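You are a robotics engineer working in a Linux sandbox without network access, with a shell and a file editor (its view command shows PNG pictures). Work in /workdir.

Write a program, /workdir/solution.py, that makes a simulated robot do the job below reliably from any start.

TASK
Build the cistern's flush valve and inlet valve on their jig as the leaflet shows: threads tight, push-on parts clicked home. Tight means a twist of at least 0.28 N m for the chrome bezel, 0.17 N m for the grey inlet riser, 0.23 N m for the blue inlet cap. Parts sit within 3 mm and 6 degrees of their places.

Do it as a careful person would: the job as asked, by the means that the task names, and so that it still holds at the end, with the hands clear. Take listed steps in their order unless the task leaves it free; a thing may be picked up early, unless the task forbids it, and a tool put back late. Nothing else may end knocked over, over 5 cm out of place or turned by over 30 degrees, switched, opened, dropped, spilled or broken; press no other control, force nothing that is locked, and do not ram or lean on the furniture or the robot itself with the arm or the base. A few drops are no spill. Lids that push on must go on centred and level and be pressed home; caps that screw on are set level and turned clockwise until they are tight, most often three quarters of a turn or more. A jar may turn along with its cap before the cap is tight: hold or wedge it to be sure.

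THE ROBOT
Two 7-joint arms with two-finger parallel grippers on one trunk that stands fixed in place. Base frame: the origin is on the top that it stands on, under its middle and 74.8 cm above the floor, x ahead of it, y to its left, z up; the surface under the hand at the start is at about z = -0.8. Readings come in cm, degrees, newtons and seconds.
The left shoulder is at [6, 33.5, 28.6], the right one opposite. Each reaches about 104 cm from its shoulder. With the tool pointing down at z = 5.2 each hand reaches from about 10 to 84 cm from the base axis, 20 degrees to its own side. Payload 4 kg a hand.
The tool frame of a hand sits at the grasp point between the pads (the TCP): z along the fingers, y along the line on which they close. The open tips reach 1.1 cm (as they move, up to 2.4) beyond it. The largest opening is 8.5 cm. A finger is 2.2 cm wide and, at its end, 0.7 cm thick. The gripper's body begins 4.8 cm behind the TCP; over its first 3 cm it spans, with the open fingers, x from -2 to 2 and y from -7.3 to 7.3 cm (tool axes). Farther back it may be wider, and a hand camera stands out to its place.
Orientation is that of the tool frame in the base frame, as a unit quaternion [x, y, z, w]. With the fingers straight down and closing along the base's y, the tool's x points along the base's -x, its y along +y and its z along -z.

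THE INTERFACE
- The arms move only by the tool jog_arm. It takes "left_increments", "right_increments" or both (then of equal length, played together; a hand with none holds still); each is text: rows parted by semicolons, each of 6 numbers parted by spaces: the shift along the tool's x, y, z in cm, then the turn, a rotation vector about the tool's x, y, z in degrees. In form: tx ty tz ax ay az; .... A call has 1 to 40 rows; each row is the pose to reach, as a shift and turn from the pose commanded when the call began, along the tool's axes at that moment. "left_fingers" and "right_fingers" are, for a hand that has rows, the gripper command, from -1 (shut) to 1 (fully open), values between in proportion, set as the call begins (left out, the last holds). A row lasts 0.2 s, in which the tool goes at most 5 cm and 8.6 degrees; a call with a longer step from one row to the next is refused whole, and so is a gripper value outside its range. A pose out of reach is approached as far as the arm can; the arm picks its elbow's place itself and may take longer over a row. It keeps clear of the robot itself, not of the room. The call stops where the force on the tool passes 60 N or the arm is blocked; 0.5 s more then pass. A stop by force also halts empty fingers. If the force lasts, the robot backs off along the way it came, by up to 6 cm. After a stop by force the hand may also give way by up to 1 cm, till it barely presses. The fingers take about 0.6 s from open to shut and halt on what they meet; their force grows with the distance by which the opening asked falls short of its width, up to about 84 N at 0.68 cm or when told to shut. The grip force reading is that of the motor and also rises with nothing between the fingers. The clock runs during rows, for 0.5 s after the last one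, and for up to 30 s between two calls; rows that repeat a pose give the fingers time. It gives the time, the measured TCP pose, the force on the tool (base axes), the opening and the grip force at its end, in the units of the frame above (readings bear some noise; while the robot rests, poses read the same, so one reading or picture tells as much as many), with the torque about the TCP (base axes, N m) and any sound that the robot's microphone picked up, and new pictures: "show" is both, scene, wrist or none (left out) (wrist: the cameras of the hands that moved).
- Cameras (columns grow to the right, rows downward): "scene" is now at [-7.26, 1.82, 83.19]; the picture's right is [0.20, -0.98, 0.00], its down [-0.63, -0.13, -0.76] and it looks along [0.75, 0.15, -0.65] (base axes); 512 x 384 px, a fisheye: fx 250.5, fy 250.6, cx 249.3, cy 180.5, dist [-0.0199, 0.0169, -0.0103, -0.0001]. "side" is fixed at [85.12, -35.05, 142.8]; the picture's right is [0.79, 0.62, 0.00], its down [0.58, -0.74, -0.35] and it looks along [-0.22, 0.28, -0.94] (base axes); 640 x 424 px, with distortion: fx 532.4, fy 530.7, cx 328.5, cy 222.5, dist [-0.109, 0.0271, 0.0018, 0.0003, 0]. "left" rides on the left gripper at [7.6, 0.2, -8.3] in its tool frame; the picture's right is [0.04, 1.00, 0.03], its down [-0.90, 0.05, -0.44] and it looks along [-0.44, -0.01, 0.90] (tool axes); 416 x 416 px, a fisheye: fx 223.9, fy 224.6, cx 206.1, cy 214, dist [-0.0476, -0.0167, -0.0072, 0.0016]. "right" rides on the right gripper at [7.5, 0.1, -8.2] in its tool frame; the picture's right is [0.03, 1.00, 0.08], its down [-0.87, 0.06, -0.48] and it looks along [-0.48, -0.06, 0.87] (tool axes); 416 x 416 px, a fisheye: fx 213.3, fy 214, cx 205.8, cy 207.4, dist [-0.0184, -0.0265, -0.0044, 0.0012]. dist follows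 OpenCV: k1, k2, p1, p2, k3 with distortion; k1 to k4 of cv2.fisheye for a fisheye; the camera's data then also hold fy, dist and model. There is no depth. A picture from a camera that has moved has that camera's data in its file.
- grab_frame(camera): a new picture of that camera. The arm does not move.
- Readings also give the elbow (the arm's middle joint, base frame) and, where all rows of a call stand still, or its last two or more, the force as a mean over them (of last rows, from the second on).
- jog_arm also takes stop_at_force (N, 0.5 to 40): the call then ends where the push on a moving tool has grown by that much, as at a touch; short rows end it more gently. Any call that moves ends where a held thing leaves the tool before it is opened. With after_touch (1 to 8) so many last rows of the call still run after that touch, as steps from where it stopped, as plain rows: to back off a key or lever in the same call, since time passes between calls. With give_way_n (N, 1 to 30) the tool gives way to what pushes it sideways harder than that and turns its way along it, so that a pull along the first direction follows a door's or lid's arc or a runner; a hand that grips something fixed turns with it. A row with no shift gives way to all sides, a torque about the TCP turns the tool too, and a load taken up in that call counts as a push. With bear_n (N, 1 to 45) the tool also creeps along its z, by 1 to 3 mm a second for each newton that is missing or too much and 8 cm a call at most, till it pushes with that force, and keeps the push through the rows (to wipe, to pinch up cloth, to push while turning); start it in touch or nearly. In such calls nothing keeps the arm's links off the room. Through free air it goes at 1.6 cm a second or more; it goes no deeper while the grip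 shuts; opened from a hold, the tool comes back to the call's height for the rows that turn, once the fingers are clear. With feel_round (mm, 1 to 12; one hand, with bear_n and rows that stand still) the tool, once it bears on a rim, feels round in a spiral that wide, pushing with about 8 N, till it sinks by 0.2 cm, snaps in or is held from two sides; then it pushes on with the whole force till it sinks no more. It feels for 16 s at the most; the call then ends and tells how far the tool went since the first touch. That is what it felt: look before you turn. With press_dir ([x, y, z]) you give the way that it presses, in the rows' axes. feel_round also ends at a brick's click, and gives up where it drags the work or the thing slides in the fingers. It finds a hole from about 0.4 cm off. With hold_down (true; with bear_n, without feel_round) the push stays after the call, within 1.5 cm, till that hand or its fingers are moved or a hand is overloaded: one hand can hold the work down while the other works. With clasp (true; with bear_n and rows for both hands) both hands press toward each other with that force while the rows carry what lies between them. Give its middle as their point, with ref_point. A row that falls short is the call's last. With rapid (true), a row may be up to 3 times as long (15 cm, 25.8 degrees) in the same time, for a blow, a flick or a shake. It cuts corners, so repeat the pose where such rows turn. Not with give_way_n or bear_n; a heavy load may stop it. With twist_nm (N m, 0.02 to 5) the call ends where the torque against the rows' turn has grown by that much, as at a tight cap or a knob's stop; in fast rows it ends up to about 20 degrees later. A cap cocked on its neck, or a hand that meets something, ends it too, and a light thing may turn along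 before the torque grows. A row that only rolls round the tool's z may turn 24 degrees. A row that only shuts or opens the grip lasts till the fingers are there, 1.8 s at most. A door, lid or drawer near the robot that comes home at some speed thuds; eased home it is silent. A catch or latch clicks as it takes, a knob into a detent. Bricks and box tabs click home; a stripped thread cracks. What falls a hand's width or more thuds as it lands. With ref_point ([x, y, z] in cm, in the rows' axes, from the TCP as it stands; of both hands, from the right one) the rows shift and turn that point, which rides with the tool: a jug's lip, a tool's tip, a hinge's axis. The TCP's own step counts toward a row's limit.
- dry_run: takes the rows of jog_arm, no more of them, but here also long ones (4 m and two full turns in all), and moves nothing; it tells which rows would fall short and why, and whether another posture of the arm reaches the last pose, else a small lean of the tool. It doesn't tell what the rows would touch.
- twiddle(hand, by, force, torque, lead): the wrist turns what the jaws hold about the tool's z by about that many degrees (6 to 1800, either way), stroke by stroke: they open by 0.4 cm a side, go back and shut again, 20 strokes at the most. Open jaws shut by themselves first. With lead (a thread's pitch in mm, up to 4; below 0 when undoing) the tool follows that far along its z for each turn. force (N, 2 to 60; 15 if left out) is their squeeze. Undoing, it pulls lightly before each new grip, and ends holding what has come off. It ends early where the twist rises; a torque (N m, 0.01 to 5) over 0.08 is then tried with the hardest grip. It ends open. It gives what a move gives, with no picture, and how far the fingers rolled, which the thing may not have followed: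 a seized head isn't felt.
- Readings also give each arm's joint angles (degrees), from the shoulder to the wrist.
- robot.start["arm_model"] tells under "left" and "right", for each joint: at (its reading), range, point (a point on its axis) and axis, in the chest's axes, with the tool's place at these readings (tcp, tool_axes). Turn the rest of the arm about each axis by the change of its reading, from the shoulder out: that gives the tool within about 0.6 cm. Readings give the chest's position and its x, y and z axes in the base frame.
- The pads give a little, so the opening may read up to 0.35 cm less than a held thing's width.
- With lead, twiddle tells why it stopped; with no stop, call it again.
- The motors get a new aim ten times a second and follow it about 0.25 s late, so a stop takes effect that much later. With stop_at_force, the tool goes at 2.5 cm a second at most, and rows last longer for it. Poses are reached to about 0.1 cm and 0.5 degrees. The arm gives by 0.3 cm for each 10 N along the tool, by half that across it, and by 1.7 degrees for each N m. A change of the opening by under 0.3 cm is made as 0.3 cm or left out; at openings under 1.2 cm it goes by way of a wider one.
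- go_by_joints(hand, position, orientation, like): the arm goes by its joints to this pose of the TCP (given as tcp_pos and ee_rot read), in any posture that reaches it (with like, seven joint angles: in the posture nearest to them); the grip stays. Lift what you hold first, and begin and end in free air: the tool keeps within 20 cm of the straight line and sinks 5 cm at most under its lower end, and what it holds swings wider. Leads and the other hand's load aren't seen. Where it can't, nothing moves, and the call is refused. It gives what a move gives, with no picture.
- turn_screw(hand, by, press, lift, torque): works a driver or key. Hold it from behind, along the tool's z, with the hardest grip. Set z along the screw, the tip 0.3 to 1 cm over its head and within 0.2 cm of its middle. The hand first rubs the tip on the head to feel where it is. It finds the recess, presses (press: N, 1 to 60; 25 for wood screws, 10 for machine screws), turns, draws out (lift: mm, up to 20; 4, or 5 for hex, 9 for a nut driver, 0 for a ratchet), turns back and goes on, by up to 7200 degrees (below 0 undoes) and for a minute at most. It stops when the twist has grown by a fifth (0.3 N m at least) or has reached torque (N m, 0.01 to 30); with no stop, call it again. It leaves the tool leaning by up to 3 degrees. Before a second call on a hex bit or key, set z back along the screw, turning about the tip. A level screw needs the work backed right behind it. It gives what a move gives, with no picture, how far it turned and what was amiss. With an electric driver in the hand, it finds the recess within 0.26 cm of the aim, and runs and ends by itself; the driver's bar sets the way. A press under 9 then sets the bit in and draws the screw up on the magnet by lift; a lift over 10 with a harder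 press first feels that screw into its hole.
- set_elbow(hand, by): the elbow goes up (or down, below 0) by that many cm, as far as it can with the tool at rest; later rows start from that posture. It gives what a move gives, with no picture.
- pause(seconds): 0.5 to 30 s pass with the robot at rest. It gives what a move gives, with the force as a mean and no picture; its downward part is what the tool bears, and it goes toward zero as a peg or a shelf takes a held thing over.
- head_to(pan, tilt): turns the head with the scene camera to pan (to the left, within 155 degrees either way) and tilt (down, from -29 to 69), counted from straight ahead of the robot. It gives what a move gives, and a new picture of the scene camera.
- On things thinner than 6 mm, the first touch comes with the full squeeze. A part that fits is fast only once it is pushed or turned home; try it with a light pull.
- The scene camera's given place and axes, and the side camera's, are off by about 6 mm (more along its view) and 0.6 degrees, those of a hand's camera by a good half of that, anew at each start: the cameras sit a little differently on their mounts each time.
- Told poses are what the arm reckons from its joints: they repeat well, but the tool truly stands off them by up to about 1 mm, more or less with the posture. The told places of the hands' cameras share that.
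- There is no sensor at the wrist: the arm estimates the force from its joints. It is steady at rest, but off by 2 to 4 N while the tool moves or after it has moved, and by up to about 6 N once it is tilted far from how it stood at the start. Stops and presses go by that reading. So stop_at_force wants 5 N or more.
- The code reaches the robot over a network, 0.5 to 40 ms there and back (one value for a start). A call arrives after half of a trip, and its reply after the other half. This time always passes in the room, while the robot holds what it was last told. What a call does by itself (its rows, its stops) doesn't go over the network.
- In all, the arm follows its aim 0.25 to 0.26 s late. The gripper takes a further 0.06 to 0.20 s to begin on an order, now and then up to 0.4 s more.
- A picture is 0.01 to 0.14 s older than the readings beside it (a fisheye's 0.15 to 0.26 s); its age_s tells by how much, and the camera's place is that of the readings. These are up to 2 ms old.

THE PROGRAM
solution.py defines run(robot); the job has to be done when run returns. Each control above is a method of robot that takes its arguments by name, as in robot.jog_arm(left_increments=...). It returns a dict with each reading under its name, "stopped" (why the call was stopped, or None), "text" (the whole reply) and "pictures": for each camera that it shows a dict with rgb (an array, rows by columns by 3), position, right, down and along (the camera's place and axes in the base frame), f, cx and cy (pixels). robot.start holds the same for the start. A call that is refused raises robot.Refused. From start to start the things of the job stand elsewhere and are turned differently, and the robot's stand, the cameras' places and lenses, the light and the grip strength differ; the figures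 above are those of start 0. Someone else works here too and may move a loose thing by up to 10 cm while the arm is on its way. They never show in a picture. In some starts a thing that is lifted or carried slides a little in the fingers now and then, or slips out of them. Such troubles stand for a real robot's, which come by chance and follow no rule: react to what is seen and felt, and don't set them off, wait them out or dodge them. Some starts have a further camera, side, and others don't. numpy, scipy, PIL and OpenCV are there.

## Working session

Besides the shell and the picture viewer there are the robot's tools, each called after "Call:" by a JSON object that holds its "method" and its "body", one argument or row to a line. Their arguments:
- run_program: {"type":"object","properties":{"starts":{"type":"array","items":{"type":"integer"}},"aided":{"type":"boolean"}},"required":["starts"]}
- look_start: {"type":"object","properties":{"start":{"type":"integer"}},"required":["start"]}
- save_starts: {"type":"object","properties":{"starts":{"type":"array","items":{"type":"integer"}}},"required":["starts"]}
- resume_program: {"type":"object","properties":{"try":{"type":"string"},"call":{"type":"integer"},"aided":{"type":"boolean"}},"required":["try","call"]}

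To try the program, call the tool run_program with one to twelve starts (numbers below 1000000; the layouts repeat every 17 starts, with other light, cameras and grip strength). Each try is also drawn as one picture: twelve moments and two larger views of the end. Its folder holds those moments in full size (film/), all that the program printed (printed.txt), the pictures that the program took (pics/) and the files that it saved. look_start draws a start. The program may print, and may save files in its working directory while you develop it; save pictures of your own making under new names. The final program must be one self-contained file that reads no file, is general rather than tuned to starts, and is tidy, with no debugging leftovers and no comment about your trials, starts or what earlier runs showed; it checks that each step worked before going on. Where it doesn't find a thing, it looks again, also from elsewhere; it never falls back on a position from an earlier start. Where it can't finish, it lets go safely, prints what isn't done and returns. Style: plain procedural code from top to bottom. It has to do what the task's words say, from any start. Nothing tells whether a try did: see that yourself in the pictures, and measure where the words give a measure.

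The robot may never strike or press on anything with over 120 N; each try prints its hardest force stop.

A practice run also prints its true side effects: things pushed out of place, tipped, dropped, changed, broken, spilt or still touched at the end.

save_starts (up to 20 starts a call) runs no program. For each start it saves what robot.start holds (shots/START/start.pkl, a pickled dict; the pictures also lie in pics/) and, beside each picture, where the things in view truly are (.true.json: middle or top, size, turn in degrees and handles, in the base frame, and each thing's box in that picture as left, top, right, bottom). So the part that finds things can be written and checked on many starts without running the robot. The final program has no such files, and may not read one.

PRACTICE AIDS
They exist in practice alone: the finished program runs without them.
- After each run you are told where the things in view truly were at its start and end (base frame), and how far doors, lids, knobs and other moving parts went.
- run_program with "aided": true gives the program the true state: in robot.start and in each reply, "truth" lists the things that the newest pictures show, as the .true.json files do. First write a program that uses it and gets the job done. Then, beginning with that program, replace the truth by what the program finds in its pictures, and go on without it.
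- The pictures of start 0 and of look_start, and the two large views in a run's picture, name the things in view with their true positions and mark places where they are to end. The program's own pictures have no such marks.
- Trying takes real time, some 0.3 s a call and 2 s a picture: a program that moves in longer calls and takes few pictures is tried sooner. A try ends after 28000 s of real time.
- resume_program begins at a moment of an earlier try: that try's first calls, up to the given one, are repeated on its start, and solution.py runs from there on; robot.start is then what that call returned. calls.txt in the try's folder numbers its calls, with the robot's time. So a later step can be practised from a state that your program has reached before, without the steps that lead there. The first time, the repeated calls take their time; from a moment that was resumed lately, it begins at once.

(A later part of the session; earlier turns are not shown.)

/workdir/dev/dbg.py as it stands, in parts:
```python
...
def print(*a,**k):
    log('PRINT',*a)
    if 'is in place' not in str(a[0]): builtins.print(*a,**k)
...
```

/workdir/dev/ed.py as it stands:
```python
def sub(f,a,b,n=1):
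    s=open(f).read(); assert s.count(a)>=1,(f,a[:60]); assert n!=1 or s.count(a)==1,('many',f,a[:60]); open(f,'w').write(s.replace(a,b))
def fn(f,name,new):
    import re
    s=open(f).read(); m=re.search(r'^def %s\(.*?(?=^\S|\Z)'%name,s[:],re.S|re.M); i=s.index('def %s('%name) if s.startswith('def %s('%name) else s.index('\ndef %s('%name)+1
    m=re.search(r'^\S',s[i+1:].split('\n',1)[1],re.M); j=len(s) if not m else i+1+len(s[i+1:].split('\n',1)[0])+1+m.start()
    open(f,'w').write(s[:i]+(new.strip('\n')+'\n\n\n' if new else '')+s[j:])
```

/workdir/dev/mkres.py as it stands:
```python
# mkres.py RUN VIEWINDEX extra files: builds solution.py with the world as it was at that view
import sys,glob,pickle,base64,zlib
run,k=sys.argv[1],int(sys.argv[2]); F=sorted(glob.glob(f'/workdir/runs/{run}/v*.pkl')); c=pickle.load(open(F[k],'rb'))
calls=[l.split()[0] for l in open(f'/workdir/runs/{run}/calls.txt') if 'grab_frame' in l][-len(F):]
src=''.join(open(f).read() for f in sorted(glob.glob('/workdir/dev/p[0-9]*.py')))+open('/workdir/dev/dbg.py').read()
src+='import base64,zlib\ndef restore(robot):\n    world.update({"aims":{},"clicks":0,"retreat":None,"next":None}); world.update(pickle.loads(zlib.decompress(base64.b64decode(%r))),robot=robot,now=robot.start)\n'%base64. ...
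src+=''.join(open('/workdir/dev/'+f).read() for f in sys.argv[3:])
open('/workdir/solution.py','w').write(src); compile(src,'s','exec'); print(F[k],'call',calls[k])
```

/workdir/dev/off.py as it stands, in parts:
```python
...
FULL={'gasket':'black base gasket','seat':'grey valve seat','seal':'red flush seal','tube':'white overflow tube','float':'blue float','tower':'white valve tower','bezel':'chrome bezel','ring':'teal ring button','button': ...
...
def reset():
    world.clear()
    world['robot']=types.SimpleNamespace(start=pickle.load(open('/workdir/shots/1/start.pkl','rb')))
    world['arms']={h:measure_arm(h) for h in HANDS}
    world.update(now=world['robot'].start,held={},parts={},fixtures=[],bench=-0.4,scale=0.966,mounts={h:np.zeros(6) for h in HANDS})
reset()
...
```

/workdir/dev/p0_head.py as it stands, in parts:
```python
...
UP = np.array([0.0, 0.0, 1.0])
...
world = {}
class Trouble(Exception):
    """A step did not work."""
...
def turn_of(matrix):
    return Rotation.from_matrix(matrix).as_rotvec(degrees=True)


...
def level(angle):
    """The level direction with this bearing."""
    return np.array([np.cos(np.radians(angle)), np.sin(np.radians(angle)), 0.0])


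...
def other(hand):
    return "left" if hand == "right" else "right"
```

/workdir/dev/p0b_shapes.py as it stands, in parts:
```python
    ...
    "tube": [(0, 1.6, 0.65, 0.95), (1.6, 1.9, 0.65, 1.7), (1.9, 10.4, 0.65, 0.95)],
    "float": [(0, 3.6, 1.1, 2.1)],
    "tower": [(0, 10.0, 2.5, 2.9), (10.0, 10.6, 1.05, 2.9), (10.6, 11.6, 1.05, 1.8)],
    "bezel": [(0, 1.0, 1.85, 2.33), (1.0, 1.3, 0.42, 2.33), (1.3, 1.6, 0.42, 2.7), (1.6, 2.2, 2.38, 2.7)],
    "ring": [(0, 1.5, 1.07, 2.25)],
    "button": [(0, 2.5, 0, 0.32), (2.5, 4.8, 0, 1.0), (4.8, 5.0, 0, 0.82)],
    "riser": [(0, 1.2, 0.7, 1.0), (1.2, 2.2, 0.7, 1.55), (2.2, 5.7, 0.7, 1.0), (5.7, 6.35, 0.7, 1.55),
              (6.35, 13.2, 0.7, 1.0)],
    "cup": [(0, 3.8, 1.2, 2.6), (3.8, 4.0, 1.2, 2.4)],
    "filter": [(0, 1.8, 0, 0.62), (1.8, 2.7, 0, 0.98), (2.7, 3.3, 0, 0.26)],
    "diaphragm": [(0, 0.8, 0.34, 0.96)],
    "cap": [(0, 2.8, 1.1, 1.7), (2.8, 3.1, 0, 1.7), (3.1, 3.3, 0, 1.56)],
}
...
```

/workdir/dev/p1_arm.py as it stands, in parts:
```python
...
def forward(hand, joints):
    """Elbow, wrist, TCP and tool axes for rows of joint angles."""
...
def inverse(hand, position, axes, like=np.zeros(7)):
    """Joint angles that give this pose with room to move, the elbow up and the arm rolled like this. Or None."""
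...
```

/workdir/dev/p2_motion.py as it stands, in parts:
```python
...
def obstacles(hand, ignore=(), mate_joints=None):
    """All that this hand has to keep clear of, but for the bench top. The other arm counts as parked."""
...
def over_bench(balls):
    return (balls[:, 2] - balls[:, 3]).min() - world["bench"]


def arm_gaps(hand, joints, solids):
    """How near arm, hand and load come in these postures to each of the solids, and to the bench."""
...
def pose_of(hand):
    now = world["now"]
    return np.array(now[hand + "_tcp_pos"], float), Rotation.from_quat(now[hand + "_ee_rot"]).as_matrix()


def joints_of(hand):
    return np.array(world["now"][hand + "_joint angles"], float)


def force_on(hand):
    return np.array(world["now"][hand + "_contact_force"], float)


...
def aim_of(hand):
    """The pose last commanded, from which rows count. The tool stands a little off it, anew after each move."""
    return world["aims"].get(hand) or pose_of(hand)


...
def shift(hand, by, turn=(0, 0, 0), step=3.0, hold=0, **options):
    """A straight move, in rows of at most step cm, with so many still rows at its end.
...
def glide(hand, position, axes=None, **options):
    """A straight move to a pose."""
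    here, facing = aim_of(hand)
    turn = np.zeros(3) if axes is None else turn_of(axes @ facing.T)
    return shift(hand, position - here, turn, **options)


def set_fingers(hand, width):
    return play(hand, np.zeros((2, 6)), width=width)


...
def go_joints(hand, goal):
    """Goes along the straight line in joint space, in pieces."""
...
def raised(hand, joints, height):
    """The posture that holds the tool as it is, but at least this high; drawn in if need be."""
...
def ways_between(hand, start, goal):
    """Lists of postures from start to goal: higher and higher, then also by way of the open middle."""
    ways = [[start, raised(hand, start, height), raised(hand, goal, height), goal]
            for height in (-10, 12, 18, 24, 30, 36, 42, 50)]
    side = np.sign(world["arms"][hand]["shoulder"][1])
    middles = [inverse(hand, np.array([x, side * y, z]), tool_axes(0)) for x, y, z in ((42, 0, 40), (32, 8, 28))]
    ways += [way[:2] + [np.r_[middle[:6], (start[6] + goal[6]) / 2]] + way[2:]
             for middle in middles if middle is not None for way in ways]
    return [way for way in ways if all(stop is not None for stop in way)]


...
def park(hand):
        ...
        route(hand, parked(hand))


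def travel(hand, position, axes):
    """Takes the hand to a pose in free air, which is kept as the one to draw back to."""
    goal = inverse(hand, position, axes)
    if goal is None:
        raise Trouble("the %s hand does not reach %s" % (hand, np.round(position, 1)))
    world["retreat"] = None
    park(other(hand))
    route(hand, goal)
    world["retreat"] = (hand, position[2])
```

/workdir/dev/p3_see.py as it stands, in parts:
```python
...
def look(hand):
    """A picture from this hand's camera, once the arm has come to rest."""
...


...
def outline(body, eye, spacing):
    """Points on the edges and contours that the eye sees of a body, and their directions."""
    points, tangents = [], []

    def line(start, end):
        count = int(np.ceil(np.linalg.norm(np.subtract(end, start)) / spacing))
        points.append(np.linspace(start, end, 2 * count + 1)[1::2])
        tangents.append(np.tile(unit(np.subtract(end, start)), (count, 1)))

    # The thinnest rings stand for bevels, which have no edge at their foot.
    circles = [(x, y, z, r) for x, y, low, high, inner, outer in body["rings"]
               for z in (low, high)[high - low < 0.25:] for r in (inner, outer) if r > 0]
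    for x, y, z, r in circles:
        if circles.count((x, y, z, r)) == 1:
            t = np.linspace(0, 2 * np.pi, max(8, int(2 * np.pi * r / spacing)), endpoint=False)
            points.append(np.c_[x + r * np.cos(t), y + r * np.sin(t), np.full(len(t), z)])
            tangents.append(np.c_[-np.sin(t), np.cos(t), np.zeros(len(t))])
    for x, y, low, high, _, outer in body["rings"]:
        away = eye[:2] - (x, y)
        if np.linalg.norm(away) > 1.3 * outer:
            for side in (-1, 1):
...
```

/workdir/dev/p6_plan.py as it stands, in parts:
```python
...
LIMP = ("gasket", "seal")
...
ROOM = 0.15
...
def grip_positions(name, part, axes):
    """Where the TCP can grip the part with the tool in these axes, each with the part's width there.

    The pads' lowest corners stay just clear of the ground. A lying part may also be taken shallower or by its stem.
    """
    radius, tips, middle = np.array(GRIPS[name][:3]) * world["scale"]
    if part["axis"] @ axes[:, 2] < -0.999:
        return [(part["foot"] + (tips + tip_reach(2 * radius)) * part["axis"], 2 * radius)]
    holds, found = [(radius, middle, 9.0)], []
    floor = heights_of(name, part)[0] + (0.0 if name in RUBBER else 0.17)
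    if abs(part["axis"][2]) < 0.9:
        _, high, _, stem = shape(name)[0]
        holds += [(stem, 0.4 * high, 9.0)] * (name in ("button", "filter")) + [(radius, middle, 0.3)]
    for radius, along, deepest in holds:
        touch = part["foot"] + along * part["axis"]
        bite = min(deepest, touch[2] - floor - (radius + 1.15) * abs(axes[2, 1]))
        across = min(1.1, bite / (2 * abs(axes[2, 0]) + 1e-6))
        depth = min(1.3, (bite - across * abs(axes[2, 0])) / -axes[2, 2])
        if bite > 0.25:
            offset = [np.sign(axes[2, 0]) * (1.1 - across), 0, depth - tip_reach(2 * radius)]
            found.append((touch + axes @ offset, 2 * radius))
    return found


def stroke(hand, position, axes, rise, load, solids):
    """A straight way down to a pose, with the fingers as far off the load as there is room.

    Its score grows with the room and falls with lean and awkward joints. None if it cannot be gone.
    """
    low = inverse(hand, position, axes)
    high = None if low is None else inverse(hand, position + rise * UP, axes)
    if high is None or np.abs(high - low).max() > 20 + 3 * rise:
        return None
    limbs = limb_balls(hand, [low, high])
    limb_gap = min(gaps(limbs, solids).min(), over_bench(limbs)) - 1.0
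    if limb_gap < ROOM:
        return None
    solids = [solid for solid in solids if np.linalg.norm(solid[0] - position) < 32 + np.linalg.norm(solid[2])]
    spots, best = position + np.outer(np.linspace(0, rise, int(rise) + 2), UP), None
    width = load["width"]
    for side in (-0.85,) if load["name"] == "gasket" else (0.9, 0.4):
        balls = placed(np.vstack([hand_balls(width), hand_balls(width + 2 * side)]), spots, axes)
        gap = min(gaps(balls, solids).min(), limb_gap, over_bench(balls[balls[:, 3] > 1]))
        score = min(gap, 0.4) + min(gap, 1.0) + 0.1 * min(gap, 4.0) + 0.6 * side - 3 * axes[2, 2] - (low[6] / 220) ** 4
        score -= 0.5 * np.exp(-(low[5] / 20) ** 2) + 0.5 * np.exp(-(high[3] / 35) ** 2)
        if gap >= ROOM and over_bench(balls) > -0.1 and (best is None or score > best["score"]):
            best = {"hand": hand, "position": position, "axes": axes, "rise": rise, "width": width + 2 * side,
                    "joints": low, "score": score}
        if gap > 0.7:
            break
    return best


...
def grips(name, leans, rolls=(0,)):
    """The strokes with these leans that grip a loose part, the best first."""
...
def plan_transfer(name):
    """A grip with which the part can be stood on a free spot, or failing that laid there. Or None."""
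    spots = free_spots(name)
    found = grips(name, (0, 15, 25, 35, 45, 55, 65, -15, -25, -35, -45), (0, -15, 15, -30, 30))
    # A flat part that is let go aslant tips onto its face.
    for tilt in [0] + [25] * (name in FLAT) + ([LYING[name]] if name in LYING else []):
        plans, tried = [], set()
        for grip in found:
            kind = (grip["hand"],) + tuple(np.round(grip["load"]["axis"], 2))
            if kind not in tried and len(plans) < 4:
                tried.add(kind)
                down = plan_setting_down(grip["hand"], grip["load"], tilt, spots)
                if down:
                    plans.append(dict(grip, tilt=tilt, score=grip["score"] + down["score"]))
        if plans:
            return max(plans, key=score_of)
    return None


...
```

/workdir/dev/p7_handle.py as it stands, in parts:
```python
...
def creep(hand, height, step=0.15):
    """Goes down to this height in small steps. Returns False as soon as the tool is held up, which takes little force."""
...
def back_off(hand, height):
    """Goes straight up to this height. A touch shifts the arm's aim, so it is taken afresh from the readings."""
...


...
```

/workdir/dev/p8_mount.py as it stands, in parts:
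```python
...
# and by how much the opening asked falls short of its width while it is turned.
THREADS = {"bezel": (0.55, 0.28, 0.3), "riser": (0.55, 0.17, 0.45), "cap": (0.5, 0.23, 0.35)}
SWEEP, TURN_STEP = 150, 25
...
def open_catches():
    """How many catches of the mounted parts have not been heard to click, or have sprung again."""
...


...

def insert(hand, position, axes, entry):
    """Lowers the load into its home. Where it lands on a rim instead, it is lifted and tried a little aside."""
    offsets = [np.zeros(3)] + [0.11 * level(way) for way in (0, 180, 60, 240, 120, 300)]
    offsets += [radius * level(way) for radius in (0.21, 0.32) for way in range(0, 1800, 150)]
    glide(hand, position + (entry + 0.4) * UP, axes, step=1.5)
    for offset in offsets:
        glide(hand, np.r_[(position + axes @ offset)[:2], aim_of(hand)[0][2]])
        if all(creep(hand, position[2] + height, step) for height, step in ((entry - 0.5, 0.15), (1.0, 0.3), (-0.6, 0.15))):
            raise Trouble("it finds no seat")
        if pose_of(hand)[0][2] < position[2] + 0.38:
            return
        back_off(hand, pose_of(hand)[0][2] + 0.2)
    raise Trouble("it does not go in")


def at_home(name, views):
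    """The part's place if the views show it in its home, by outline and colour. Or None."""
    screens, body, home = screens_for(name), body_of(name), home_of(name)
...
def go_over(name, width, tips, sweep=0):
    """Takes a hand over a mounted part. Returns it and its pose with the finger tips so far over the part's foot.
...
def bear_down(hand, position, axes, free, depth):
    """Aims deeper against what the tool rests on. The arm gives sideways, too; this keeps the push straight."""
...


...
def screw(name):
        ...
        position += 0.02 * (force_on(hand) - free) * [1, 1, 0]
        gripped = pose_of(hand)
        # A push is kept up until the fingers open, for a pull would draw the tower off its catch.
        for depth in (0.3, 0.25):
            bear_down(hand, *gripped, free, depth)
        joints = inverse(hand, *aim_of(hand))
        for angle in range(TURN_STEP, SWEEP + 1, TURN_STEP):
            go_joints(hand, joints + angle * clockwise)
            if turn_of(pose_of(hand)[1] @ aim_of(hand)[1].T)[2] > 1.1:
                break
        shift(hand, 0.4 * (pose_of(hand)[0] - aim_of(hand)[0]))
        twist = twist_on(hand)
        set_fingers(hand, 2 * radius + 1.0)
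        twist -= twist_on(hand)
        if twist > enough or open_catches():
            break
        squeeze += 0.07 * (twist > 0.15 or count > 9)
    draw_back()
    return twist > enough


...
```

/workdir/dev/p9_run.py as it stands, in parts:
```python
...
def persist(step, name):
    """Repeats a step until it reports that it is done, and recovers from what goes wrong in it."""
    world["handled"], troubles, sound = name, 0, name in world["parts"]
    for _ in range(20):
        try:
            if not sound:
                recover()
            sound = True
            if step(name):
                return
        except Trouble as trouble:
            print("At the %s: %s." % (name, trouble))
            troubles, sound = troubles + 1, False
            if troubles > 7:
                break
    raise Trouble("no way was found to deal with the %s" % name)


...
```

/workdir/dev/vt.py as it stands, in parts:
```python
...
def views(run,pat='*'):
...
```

View /tmp/t.png

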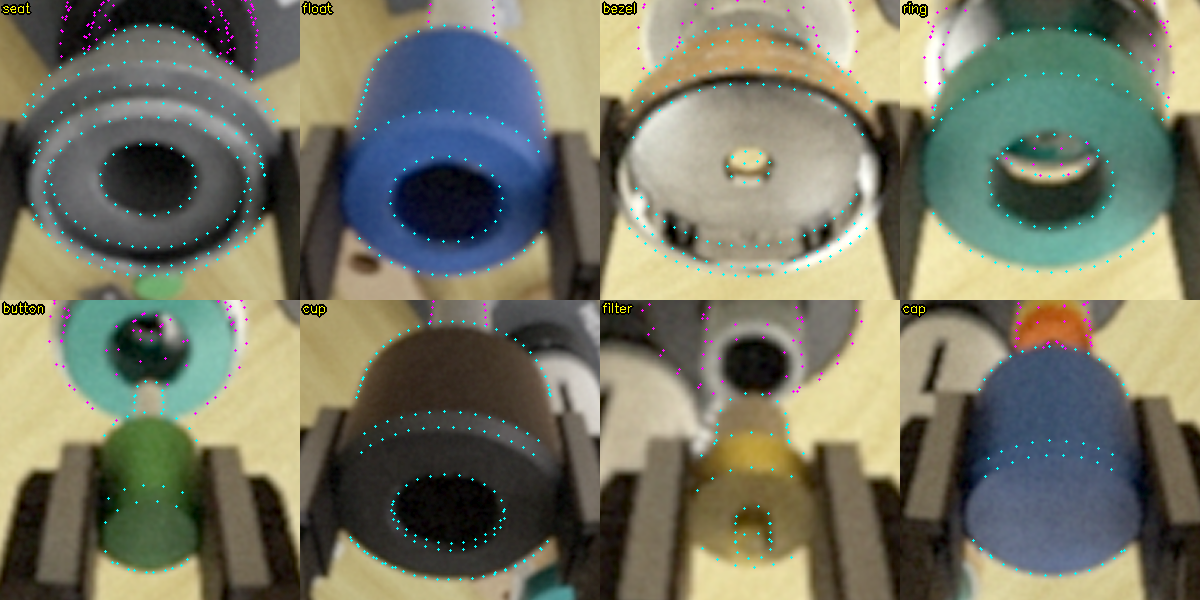

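```bash
cd /workdir/dev; export OMP_NUM_THREADS=1 OPENBLAS_NUM_THREADS=1; python3 - <<'E'
from ed import *
sub('p0b_shapes.py','"cup": [(0, 3.8, 1.2, 2.6), (3.8, 4.0, 1.2, 2.4)]','"cup": [(0, 0.15, 1.2, 2.37), (0.15, 3.8, 1.2, 2.55), (3.8, 4.0, 1.2, 2.37)]')
sub('p0b_shapes.py','"float": [(0, 3.6, 1.1, 2.1)]','"float": [(0, 0.15, 1.08, 1.9), (0.15, 3.42, 1.08, 2.05), (3.42, 3.6, 1.08, 1.9)]')
sub('p0b_shapes.py','"ring": [(0, 1.5, 1.07, 2.25)]','"ring": [(0, 1.5, 1.07, 2.22)]')
sub('p0b_shapes.py','(2.5, 4.8, 0, 1.0), (4.8','(2.5, 4.8, 0, 0.97), (4.8')
sub('p0b_shapes.py','[(0, 2.8, 1.1, 1.7), (2.8, 3.1, 0, 1.7), (3.1, 3.3, 0, 1.56)]','[(0, 2.8, 1.1, 1.67), (2.8, 3.08, 0, 1.67), (3.08, 3.3, 0, 1.53)]')
sub('p3_see.py','''    # The thinnest rings stand for bevels, which have no edge at their foot.
    circles = [(x, y, z, r) for x, y, low, high, inner, outer in body["rings"]
               for z in (low, high)[high - low < 0.25:] for r in (inner, outer) if r > 0]
''','''    # The thinnest rings stand for bevels, which have no outer edge where they meet the next ring.
    circles = [(x, y, z, r) for x, y, low, high, inner, outer in body["rings"] for z in (low, high)
               for r in (inner, outer) if r > 0 and (high - low > 0.25 or (z, r) != (low or high, outer))]
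''')
fn('p2_motion.py','route','''
def lack_of_room(hand, way, solids, wanted):
    """By how much the way comes nearer to the solids than wanted; without bound if it is not safe."""
    if any(stop is None for stop in way):
        return np.inf
    samples = np.vstack([np.linspace(a, b, int(np.abs(b - a).max() / 2.0) + 2) for a, b in zip(way, way[1:])])
    room = arm_gaps(hand, samples, solids)
    return (wanted - room).max() if np.all(room >= np.minimum(wanted, 0.6)) else np.inf


def sidestep(hand, joints, solids, wanted):
    """The posture a little aside and above from which the way up is clearest."""
    _, _, tcp, axes = forward(hand, joints)
    steps = [inverse(hand, tcp[0] + far * (level(way) + 0.7 * UP), axes[0], joints)
             for far in (2, 5) for way in range(0, 360, 45)]
    steps = [joints] + [step for step in steps if step is not None]
    return min(steps, key=lambda step: lack_of_room(hand, [joints, step, raised(hand, step, 30)], solids, wanted))


def route(hand, goal):
    """Takes the arm to a posture by the first way that stays well clear of everything known, or else the clearest."""
    start = joints_of(hand)
    solids = obstacles(hand, mate_joints=joints_of(other(hand)))
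    wanted = np.minimum(2.5, arm_gaps(hand, [start, goal], solids) - 0.25)
    least_lack, best_way = np.inf, None
    for aside in (False, True):
        ends = [sidestep(hand, end, solids, wanted) if aside else end for end in (start, goal)]
        for way in ways_between(hand, *ends):
            lack = lack_of_room(hand, [start] + way + [goal], solids, wanted)
            if lack < least_lack:
                least_lack, best_way = lack, [start] + way + [goal]
            if lack <= 0:
                break
        if best_way:
            break
    else:
        raise Trouble("there is no clear way for the %s arm" % hand)
    for a, b in zip(best_way, best_way[1:]):
        if np.abs(b - a).max() > 0.2:
            go_joints(hand, b)
''')
sub('p2_motion.py','''    ways += [way[:2] + [np.r_[middle[:6], (start[6] + goal[6]) / 2]] + way[2:]
             for middle in middles if middle is not None for way in ways]
    return [way for way in ways if all(stop is not None for stop in way)]
''','''    return ways + [way[:2] + [np.r_[middle[:6], (start[6] + goal[6]) / 2]] + way[2:]
                   for middle in middles if middle is not None for way in ways]
''')
sub('p2_motion.py','''    world["retreat"] = None
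    park(other(hand))''','''    world["retreat"], world["posture"] = None, goal
    park(other(hand))''')
sub('p6_plan.py','''    Its score grows with the room and falls with lean and awkward joints. None if it cannot be gone.''',
'''    Its score grows with the room, and falls with lean, awkward joints and likeness to postures that led to trouble.
    None if it cannot be gone.''')
sub('p6_plan.py','''        if gap >= ROOM and over_bench(balls)''','''        score -= 0.8 * sum(np.abs(high - posture).max() < 25 for posture in world["shunned"])
        if gap >= ROOM and over_bench(balls)''')
sub('p9_run.py','''    world["handled"], troubles, sound = name, 0, name in world["parts"]
''','''    world.update(handled=name, shunned=[])
    troubles, sound = 0, name in world["parts"]
''')
sub('p9_run.py','''            troubles, sound = troubles + 1, False
''','''            world["shunned"].append(world["posture"])
            troubles, sound = troubles + 1, False
''')
sub('p4_room.py','''                travel(hand, position, axes)
                views.append(look(hand))
                break
    return views
''','''                try:
                    travel(hand, position, axes)
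                except Trouble:
                    continue
                views.append(look(hand))
                break
    return views
''')
fn('p8_mount.py','insert','''
def insert(hand, position, axes, entry):
    """Lowers the load into its home. Where it lands on a rim instead, it is lifted and tried a little aside.

    The tries spread farther along the tool's x, where the camera is less sure.
    """
    offsets = [0.125 * (a * level(0) + b * level(60)) for a in range(-5, 6) for b in range(-5, 6)]
    glide(hand, position + (entry + 0.4) * UP, axes, step=1.5)
    for offset in sorted(offsets, key=lambda v: np.hypot(v[0] - 0.05, 1.4 * v[1]))[:32]:
        glide(hand, np.r_[(position + axes @ offset)[:2], aim_of(hand)[0][2]])
        if all(creep(hand, position[2] + height, step) for height, step in ((entry - 0.5, 0.15), (1.0, 0.3), (-0.6, 0.15))):
            raise Trouble("it finds no seat")
        if pose_of(hand)[0][2] < position[2] + (0.22 if world["held"][hand]["name"] == "diaphragm" else 0.38):
            return
        back_off(hand, pose_of(hand)[0][2] + 0.25)
    raise Trouble("it does not go in")
''')
sub('p6_plan.py','''        across = min(1.1, bite / (2 * abs(axes[2, 0]) + 1e-6))''','''        across = min(1.1, bite / ((1 if name == "seal" else 2) * abs(axes[2, 0]) + 1e-6))''')
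sub('p6_plan.py','''    found = grips(name, (0, 15, 25, 35, 45, 55, 65, -15, -25, -35, -45), (0, -15, 15, -30, 30))
''','''    found = name in LIMP and grips(name, (0, 5, -5))
    found = found or grips(name, (0, 15, 25, 35, 45, 55, 65, -15, -25, -35, -45), (0, -15, 15, -30, 30))
''')
sub('p8_mount.py','THREADS = {"bezel": (0.55, 0.28, 0.3), "riser": (0.55, 0.17, 0.45), "cap": (0.5, 0.23, 0.35)}','THREADS = {"bezel": (0.55, 0.28, 0.5), "riser": (0.55, 0.17, 0.75), "cap": (0.5, 0.23, 0.7)}')
sub('p8_mount.py','''            if turn_of(pose_of(hand)[1] @ aim_of(hand)[1].T)[2] > 1.1:''','''            if turn_of(pose_of(hand)[1] @ aim_of(hand)[1].T)[2] > 1.1 or open_catches():''')
sub('p8_mount.py','squeeze += 0.07 *','squeeze += 0.15 *')
sub('mkres.py','"next":None}','"next":None,"shunned":[],"posture":np.zeros(7)}')
sub('off.py',"held={},parts={}","shunned=[],aims={},held={},parts={}")
E
cat > e13.py <<'E'
def state(hand,tag):
    v=look(hand,tag); t=v['truth'].get(FULL['tower']); b=v['truth'].get(FULL['bezel'])
    print(tag,world.get('sounds'),'open',open_catches(),t and (t['centre'],t['yaw']),b and b['yaw']); world['sounds']=[]
def run(robot):
    restore(robot); world['aims']={}
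    r=2.9*world['scale']
    hand,position,axes=go_over('tower',2*r,8.0*world['scale'],45); glide(hand,position,axes,width=2*r+1,step=1.5); state(hand,'begin')
    for tag,turn,lift in (('A',0,0),('B1',7,0),('B2',6,0),('C',0,0.35),('D',0,1.2)):
        free=force_on(hand); set_fingers(hand,2*r-1); g=pose_of(hand)
        if turn: shift(hand,0*UP,turn*UP); g=pose_of(hand)
        if lift: shift(hand,(lift+1.2)*UP,step=.3); print('lifted',pose_of(hand)[0]-g[0],force_on(hand)-free); glide(hand,*g,step=.3)
        for _ in range(6): bear_down(hand,*g,free,0.35)
        s=list(world.get('sounds',[])); F=force_on(hand)-free; shift(hand,0.9*(pose_of(hand)[0]-aim_of(hand)[0])); set_fingers(hand,2*r+1); glide(hand,position,g[1]); print(s,F); state(hand,tag)
        if not open_catches(): break
E
python3 mkres.py 030_start7 54 e13.py
```

```text
/workdir/runs/030_start7/v054_goover-bezel.pkl call 546
```

```bash
cd /workdir/dev; ls; wc -l p*.py; cat e13.py
```

```text
base0.py
base1.py
cal005.pkl
cal007.pkl
cal_t.py
ctx.sh
dbg.py
e1.py
e10.py
e11.py
e12.py
e13.py
e2.py
e3.py
e4.py
e5.py
e6.py
e7.py
e8.py
e9.py
ed.py
hv.py
jig007.pkl
mk.sh
mkres.py
off.py
p0_head.py
p0b_shapes.py
p1_arm.py
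p2_motion.py
p3_see.py
p4_room.py
p5_parts.py
p6_plan.py
p7_handle.py
p8_mount.py
p9_run.py
pr.py
show.py
st.py
sv.py
t_b.py
t_d.py
t_d2.py
t_h.py
t_h2.py
t_m.py
t_map.py
t_plan.py
t_r2.py
t_rel.py
t_route.py
t_search.py
t_show.py
tt.py
vt.py
w0.pkl
w1.pkl
w10.pkl
w13.pkl
w14.pkl
w15.pkl
w16.pkl
w2.pkl
w4.pkl
w5.pkl
w7.pkl
w8.pkl
wp0.pkl
wp1.pkl
wp10.pkl
wp13.pkl
wp14.pkl
wp15.pkl
wp16.pkl
wp2.pkl
wp4.pkl
wp5.pkl
wp7.pkl
wp8.pkl
zt.py
   81 p0_head.py
   46 p0b_shapes.py
   66 p1_arm.py
  291 p2_motion.py
  243 p3_see.py
  239 p4_room.py
  236 p5_parts.py
  226 p6_plan.py
  177 p7_handle.py
  197 p8_mount.py
  138 p9_run.py
   12 pr.py
 1952 total
def state(hand,tag):
    v=look(hand,tag); t=v['truth'].get(FULL['tower']); b=v['truth'].get(FULL['bezel'])
    print(tag,world.get('sounds'),'open',open_catches(),t and (t['centre'],t['yaw']),b and b['yaw']); world['sounds']=[]
def run(robot):
    restore(robot); world['aims']={}
    r=2.9*world['scale']
    hand,position,axes=go_over('tower',2*r,8.0*world['scale'],45); glide(hand,position,axes,width=2*r+1,step=1.5); state(hand,'begin')
    for tag,turn,lift in (('A',0,0),('B1',7,0),('B2',6,0),('C',0,0.35),('D',0,1.2)):
        free=force_on(hand); set_fingers(hand,2*r-1); g=pose_of(hand)
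        if turn: shift(hand,0*UP,turn*UP); g=pose_of(hand)
        if lift: shift(hand,(lift+1.2)*UP,step=.3); print('lifted',pose_of(hand)[0]-g[0],force_on(hand)-free); glide(hand,*g,step=.3)
        for _ in range(6): bear_down(hand,*g,free,0.35)
        s=list(world.get('sounds',[])); F=force_on(hand)-free; shift(hand,0.9*(pose_of(hand)[0]-aim_of(hand)[0])); set_fingers(hand,2*r+1); glide(hand,position,g[1]); print(s,F); state(hand,tag)
        if not open_catches(): break
```

Call:
{"method": "resume_program", "body": {
  "try": "030_start7",
  "call": 546,
  "aided": true
}}

```text
start 7: the program ran to its end; ended at 774 s after 19 calls; force stops 0; side effects: the hand isn't clear of cw bezel; picture: runs/031_start7/film.png
truly, at the start (base frame, cm): black base gasket middle [37.8, -21.1, 0.1]; red flush seal middle [58.4, 14.9, 0.1]; white overflow tube middle [23.6, -7.3, 4.7], turned -5.0 degrees; blue float middle [28.3, 28.3, 1.4], turned -5.0 degrees; green centre button middle [61.5, -0.2, 2.1], turned 109.0 degrees; black float cup middle [59.5, -10.0, 1.6], turned 84.0 degrees; yellow inlet filter middle [78.7, 25.9, 1.3], turned 1.0 degrees; orange diaphragm middle [82.4, -3.7, 0.1], turned 27.0 degrees; grey valve seat middle [42.6, 5.8, 1.8], turned 150.0 degrees; white valve tower middle [26.9, 6.5, 2.5], turned 168.0 degrees; chrome bezel middle [9.3, -11.0, 0.8], turned 171.0 degrees; teal ring button middle [72.5, -2.1, 0.4], turned -124.0 degrees; grey inlet riser middle [76.5, 19.9, 7.9], turned 5.0 degrees; blue inlet cap middle [88.2, 34.1, 1.3], turned -154.0 degrees; leaflet middle [53.7, 35.6, 12.5], turned 5.0 degrees
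truly, at the end (base frame, cm): black base gasket middle [51.1, 7.3, 3.3]; red flush seal middle [51.0, 7.3, 5.0]; white overflow tube middle [51.1, 7.3, 8.8], turned 33.0 degrees; blue float middle [51.2, 7.4, 7.4], turned 66.0 degrees; green centre button middle [61.5, -0.2, 2.1], turned 109.0 degrees; black float cup middle [59.5, -10.0, 1.6], turned 84.0 degrees; yellow inlet filter middle [78.7, 25.9, 1.3], turned 1.0 degrees; orange diaphragm middle [82.4, -3.7, 0.1], turned 27.0 degrees; grey valve seat middle [51.0, 7.3, 3.1], turned 175.0 degrees; white valve tower middle [51.0, 7.3, 10.1], turned 137.0 degrees; chrome bezel middle [51.0, 7.3, 15.7], turned 47.0 degrees; teal ring button middle [72.5, -2.1, 0.4], turned -124.0 degrees; grey inlet riser middle [76.5, 19.9, 7.9], turned 5.0 degrees; blue inlet cap middle [88.2, 34.1, 1.3], turned -154.0 degrees; leaflet middle [53.7, 35.6, 12.5], turned 5.0 degrees
begin ['pop', 'snap', 'pop', 'snap', 'pop', 'snap', 'pop'] open 1 ([51.1, 7.3, 10.1], 137.0) 47.0
['snap'] [-3.1  1.4 33.4]
A ['snap'] open 0 ([51.0, 7.3, 10.1], 137.0) 47.0
```

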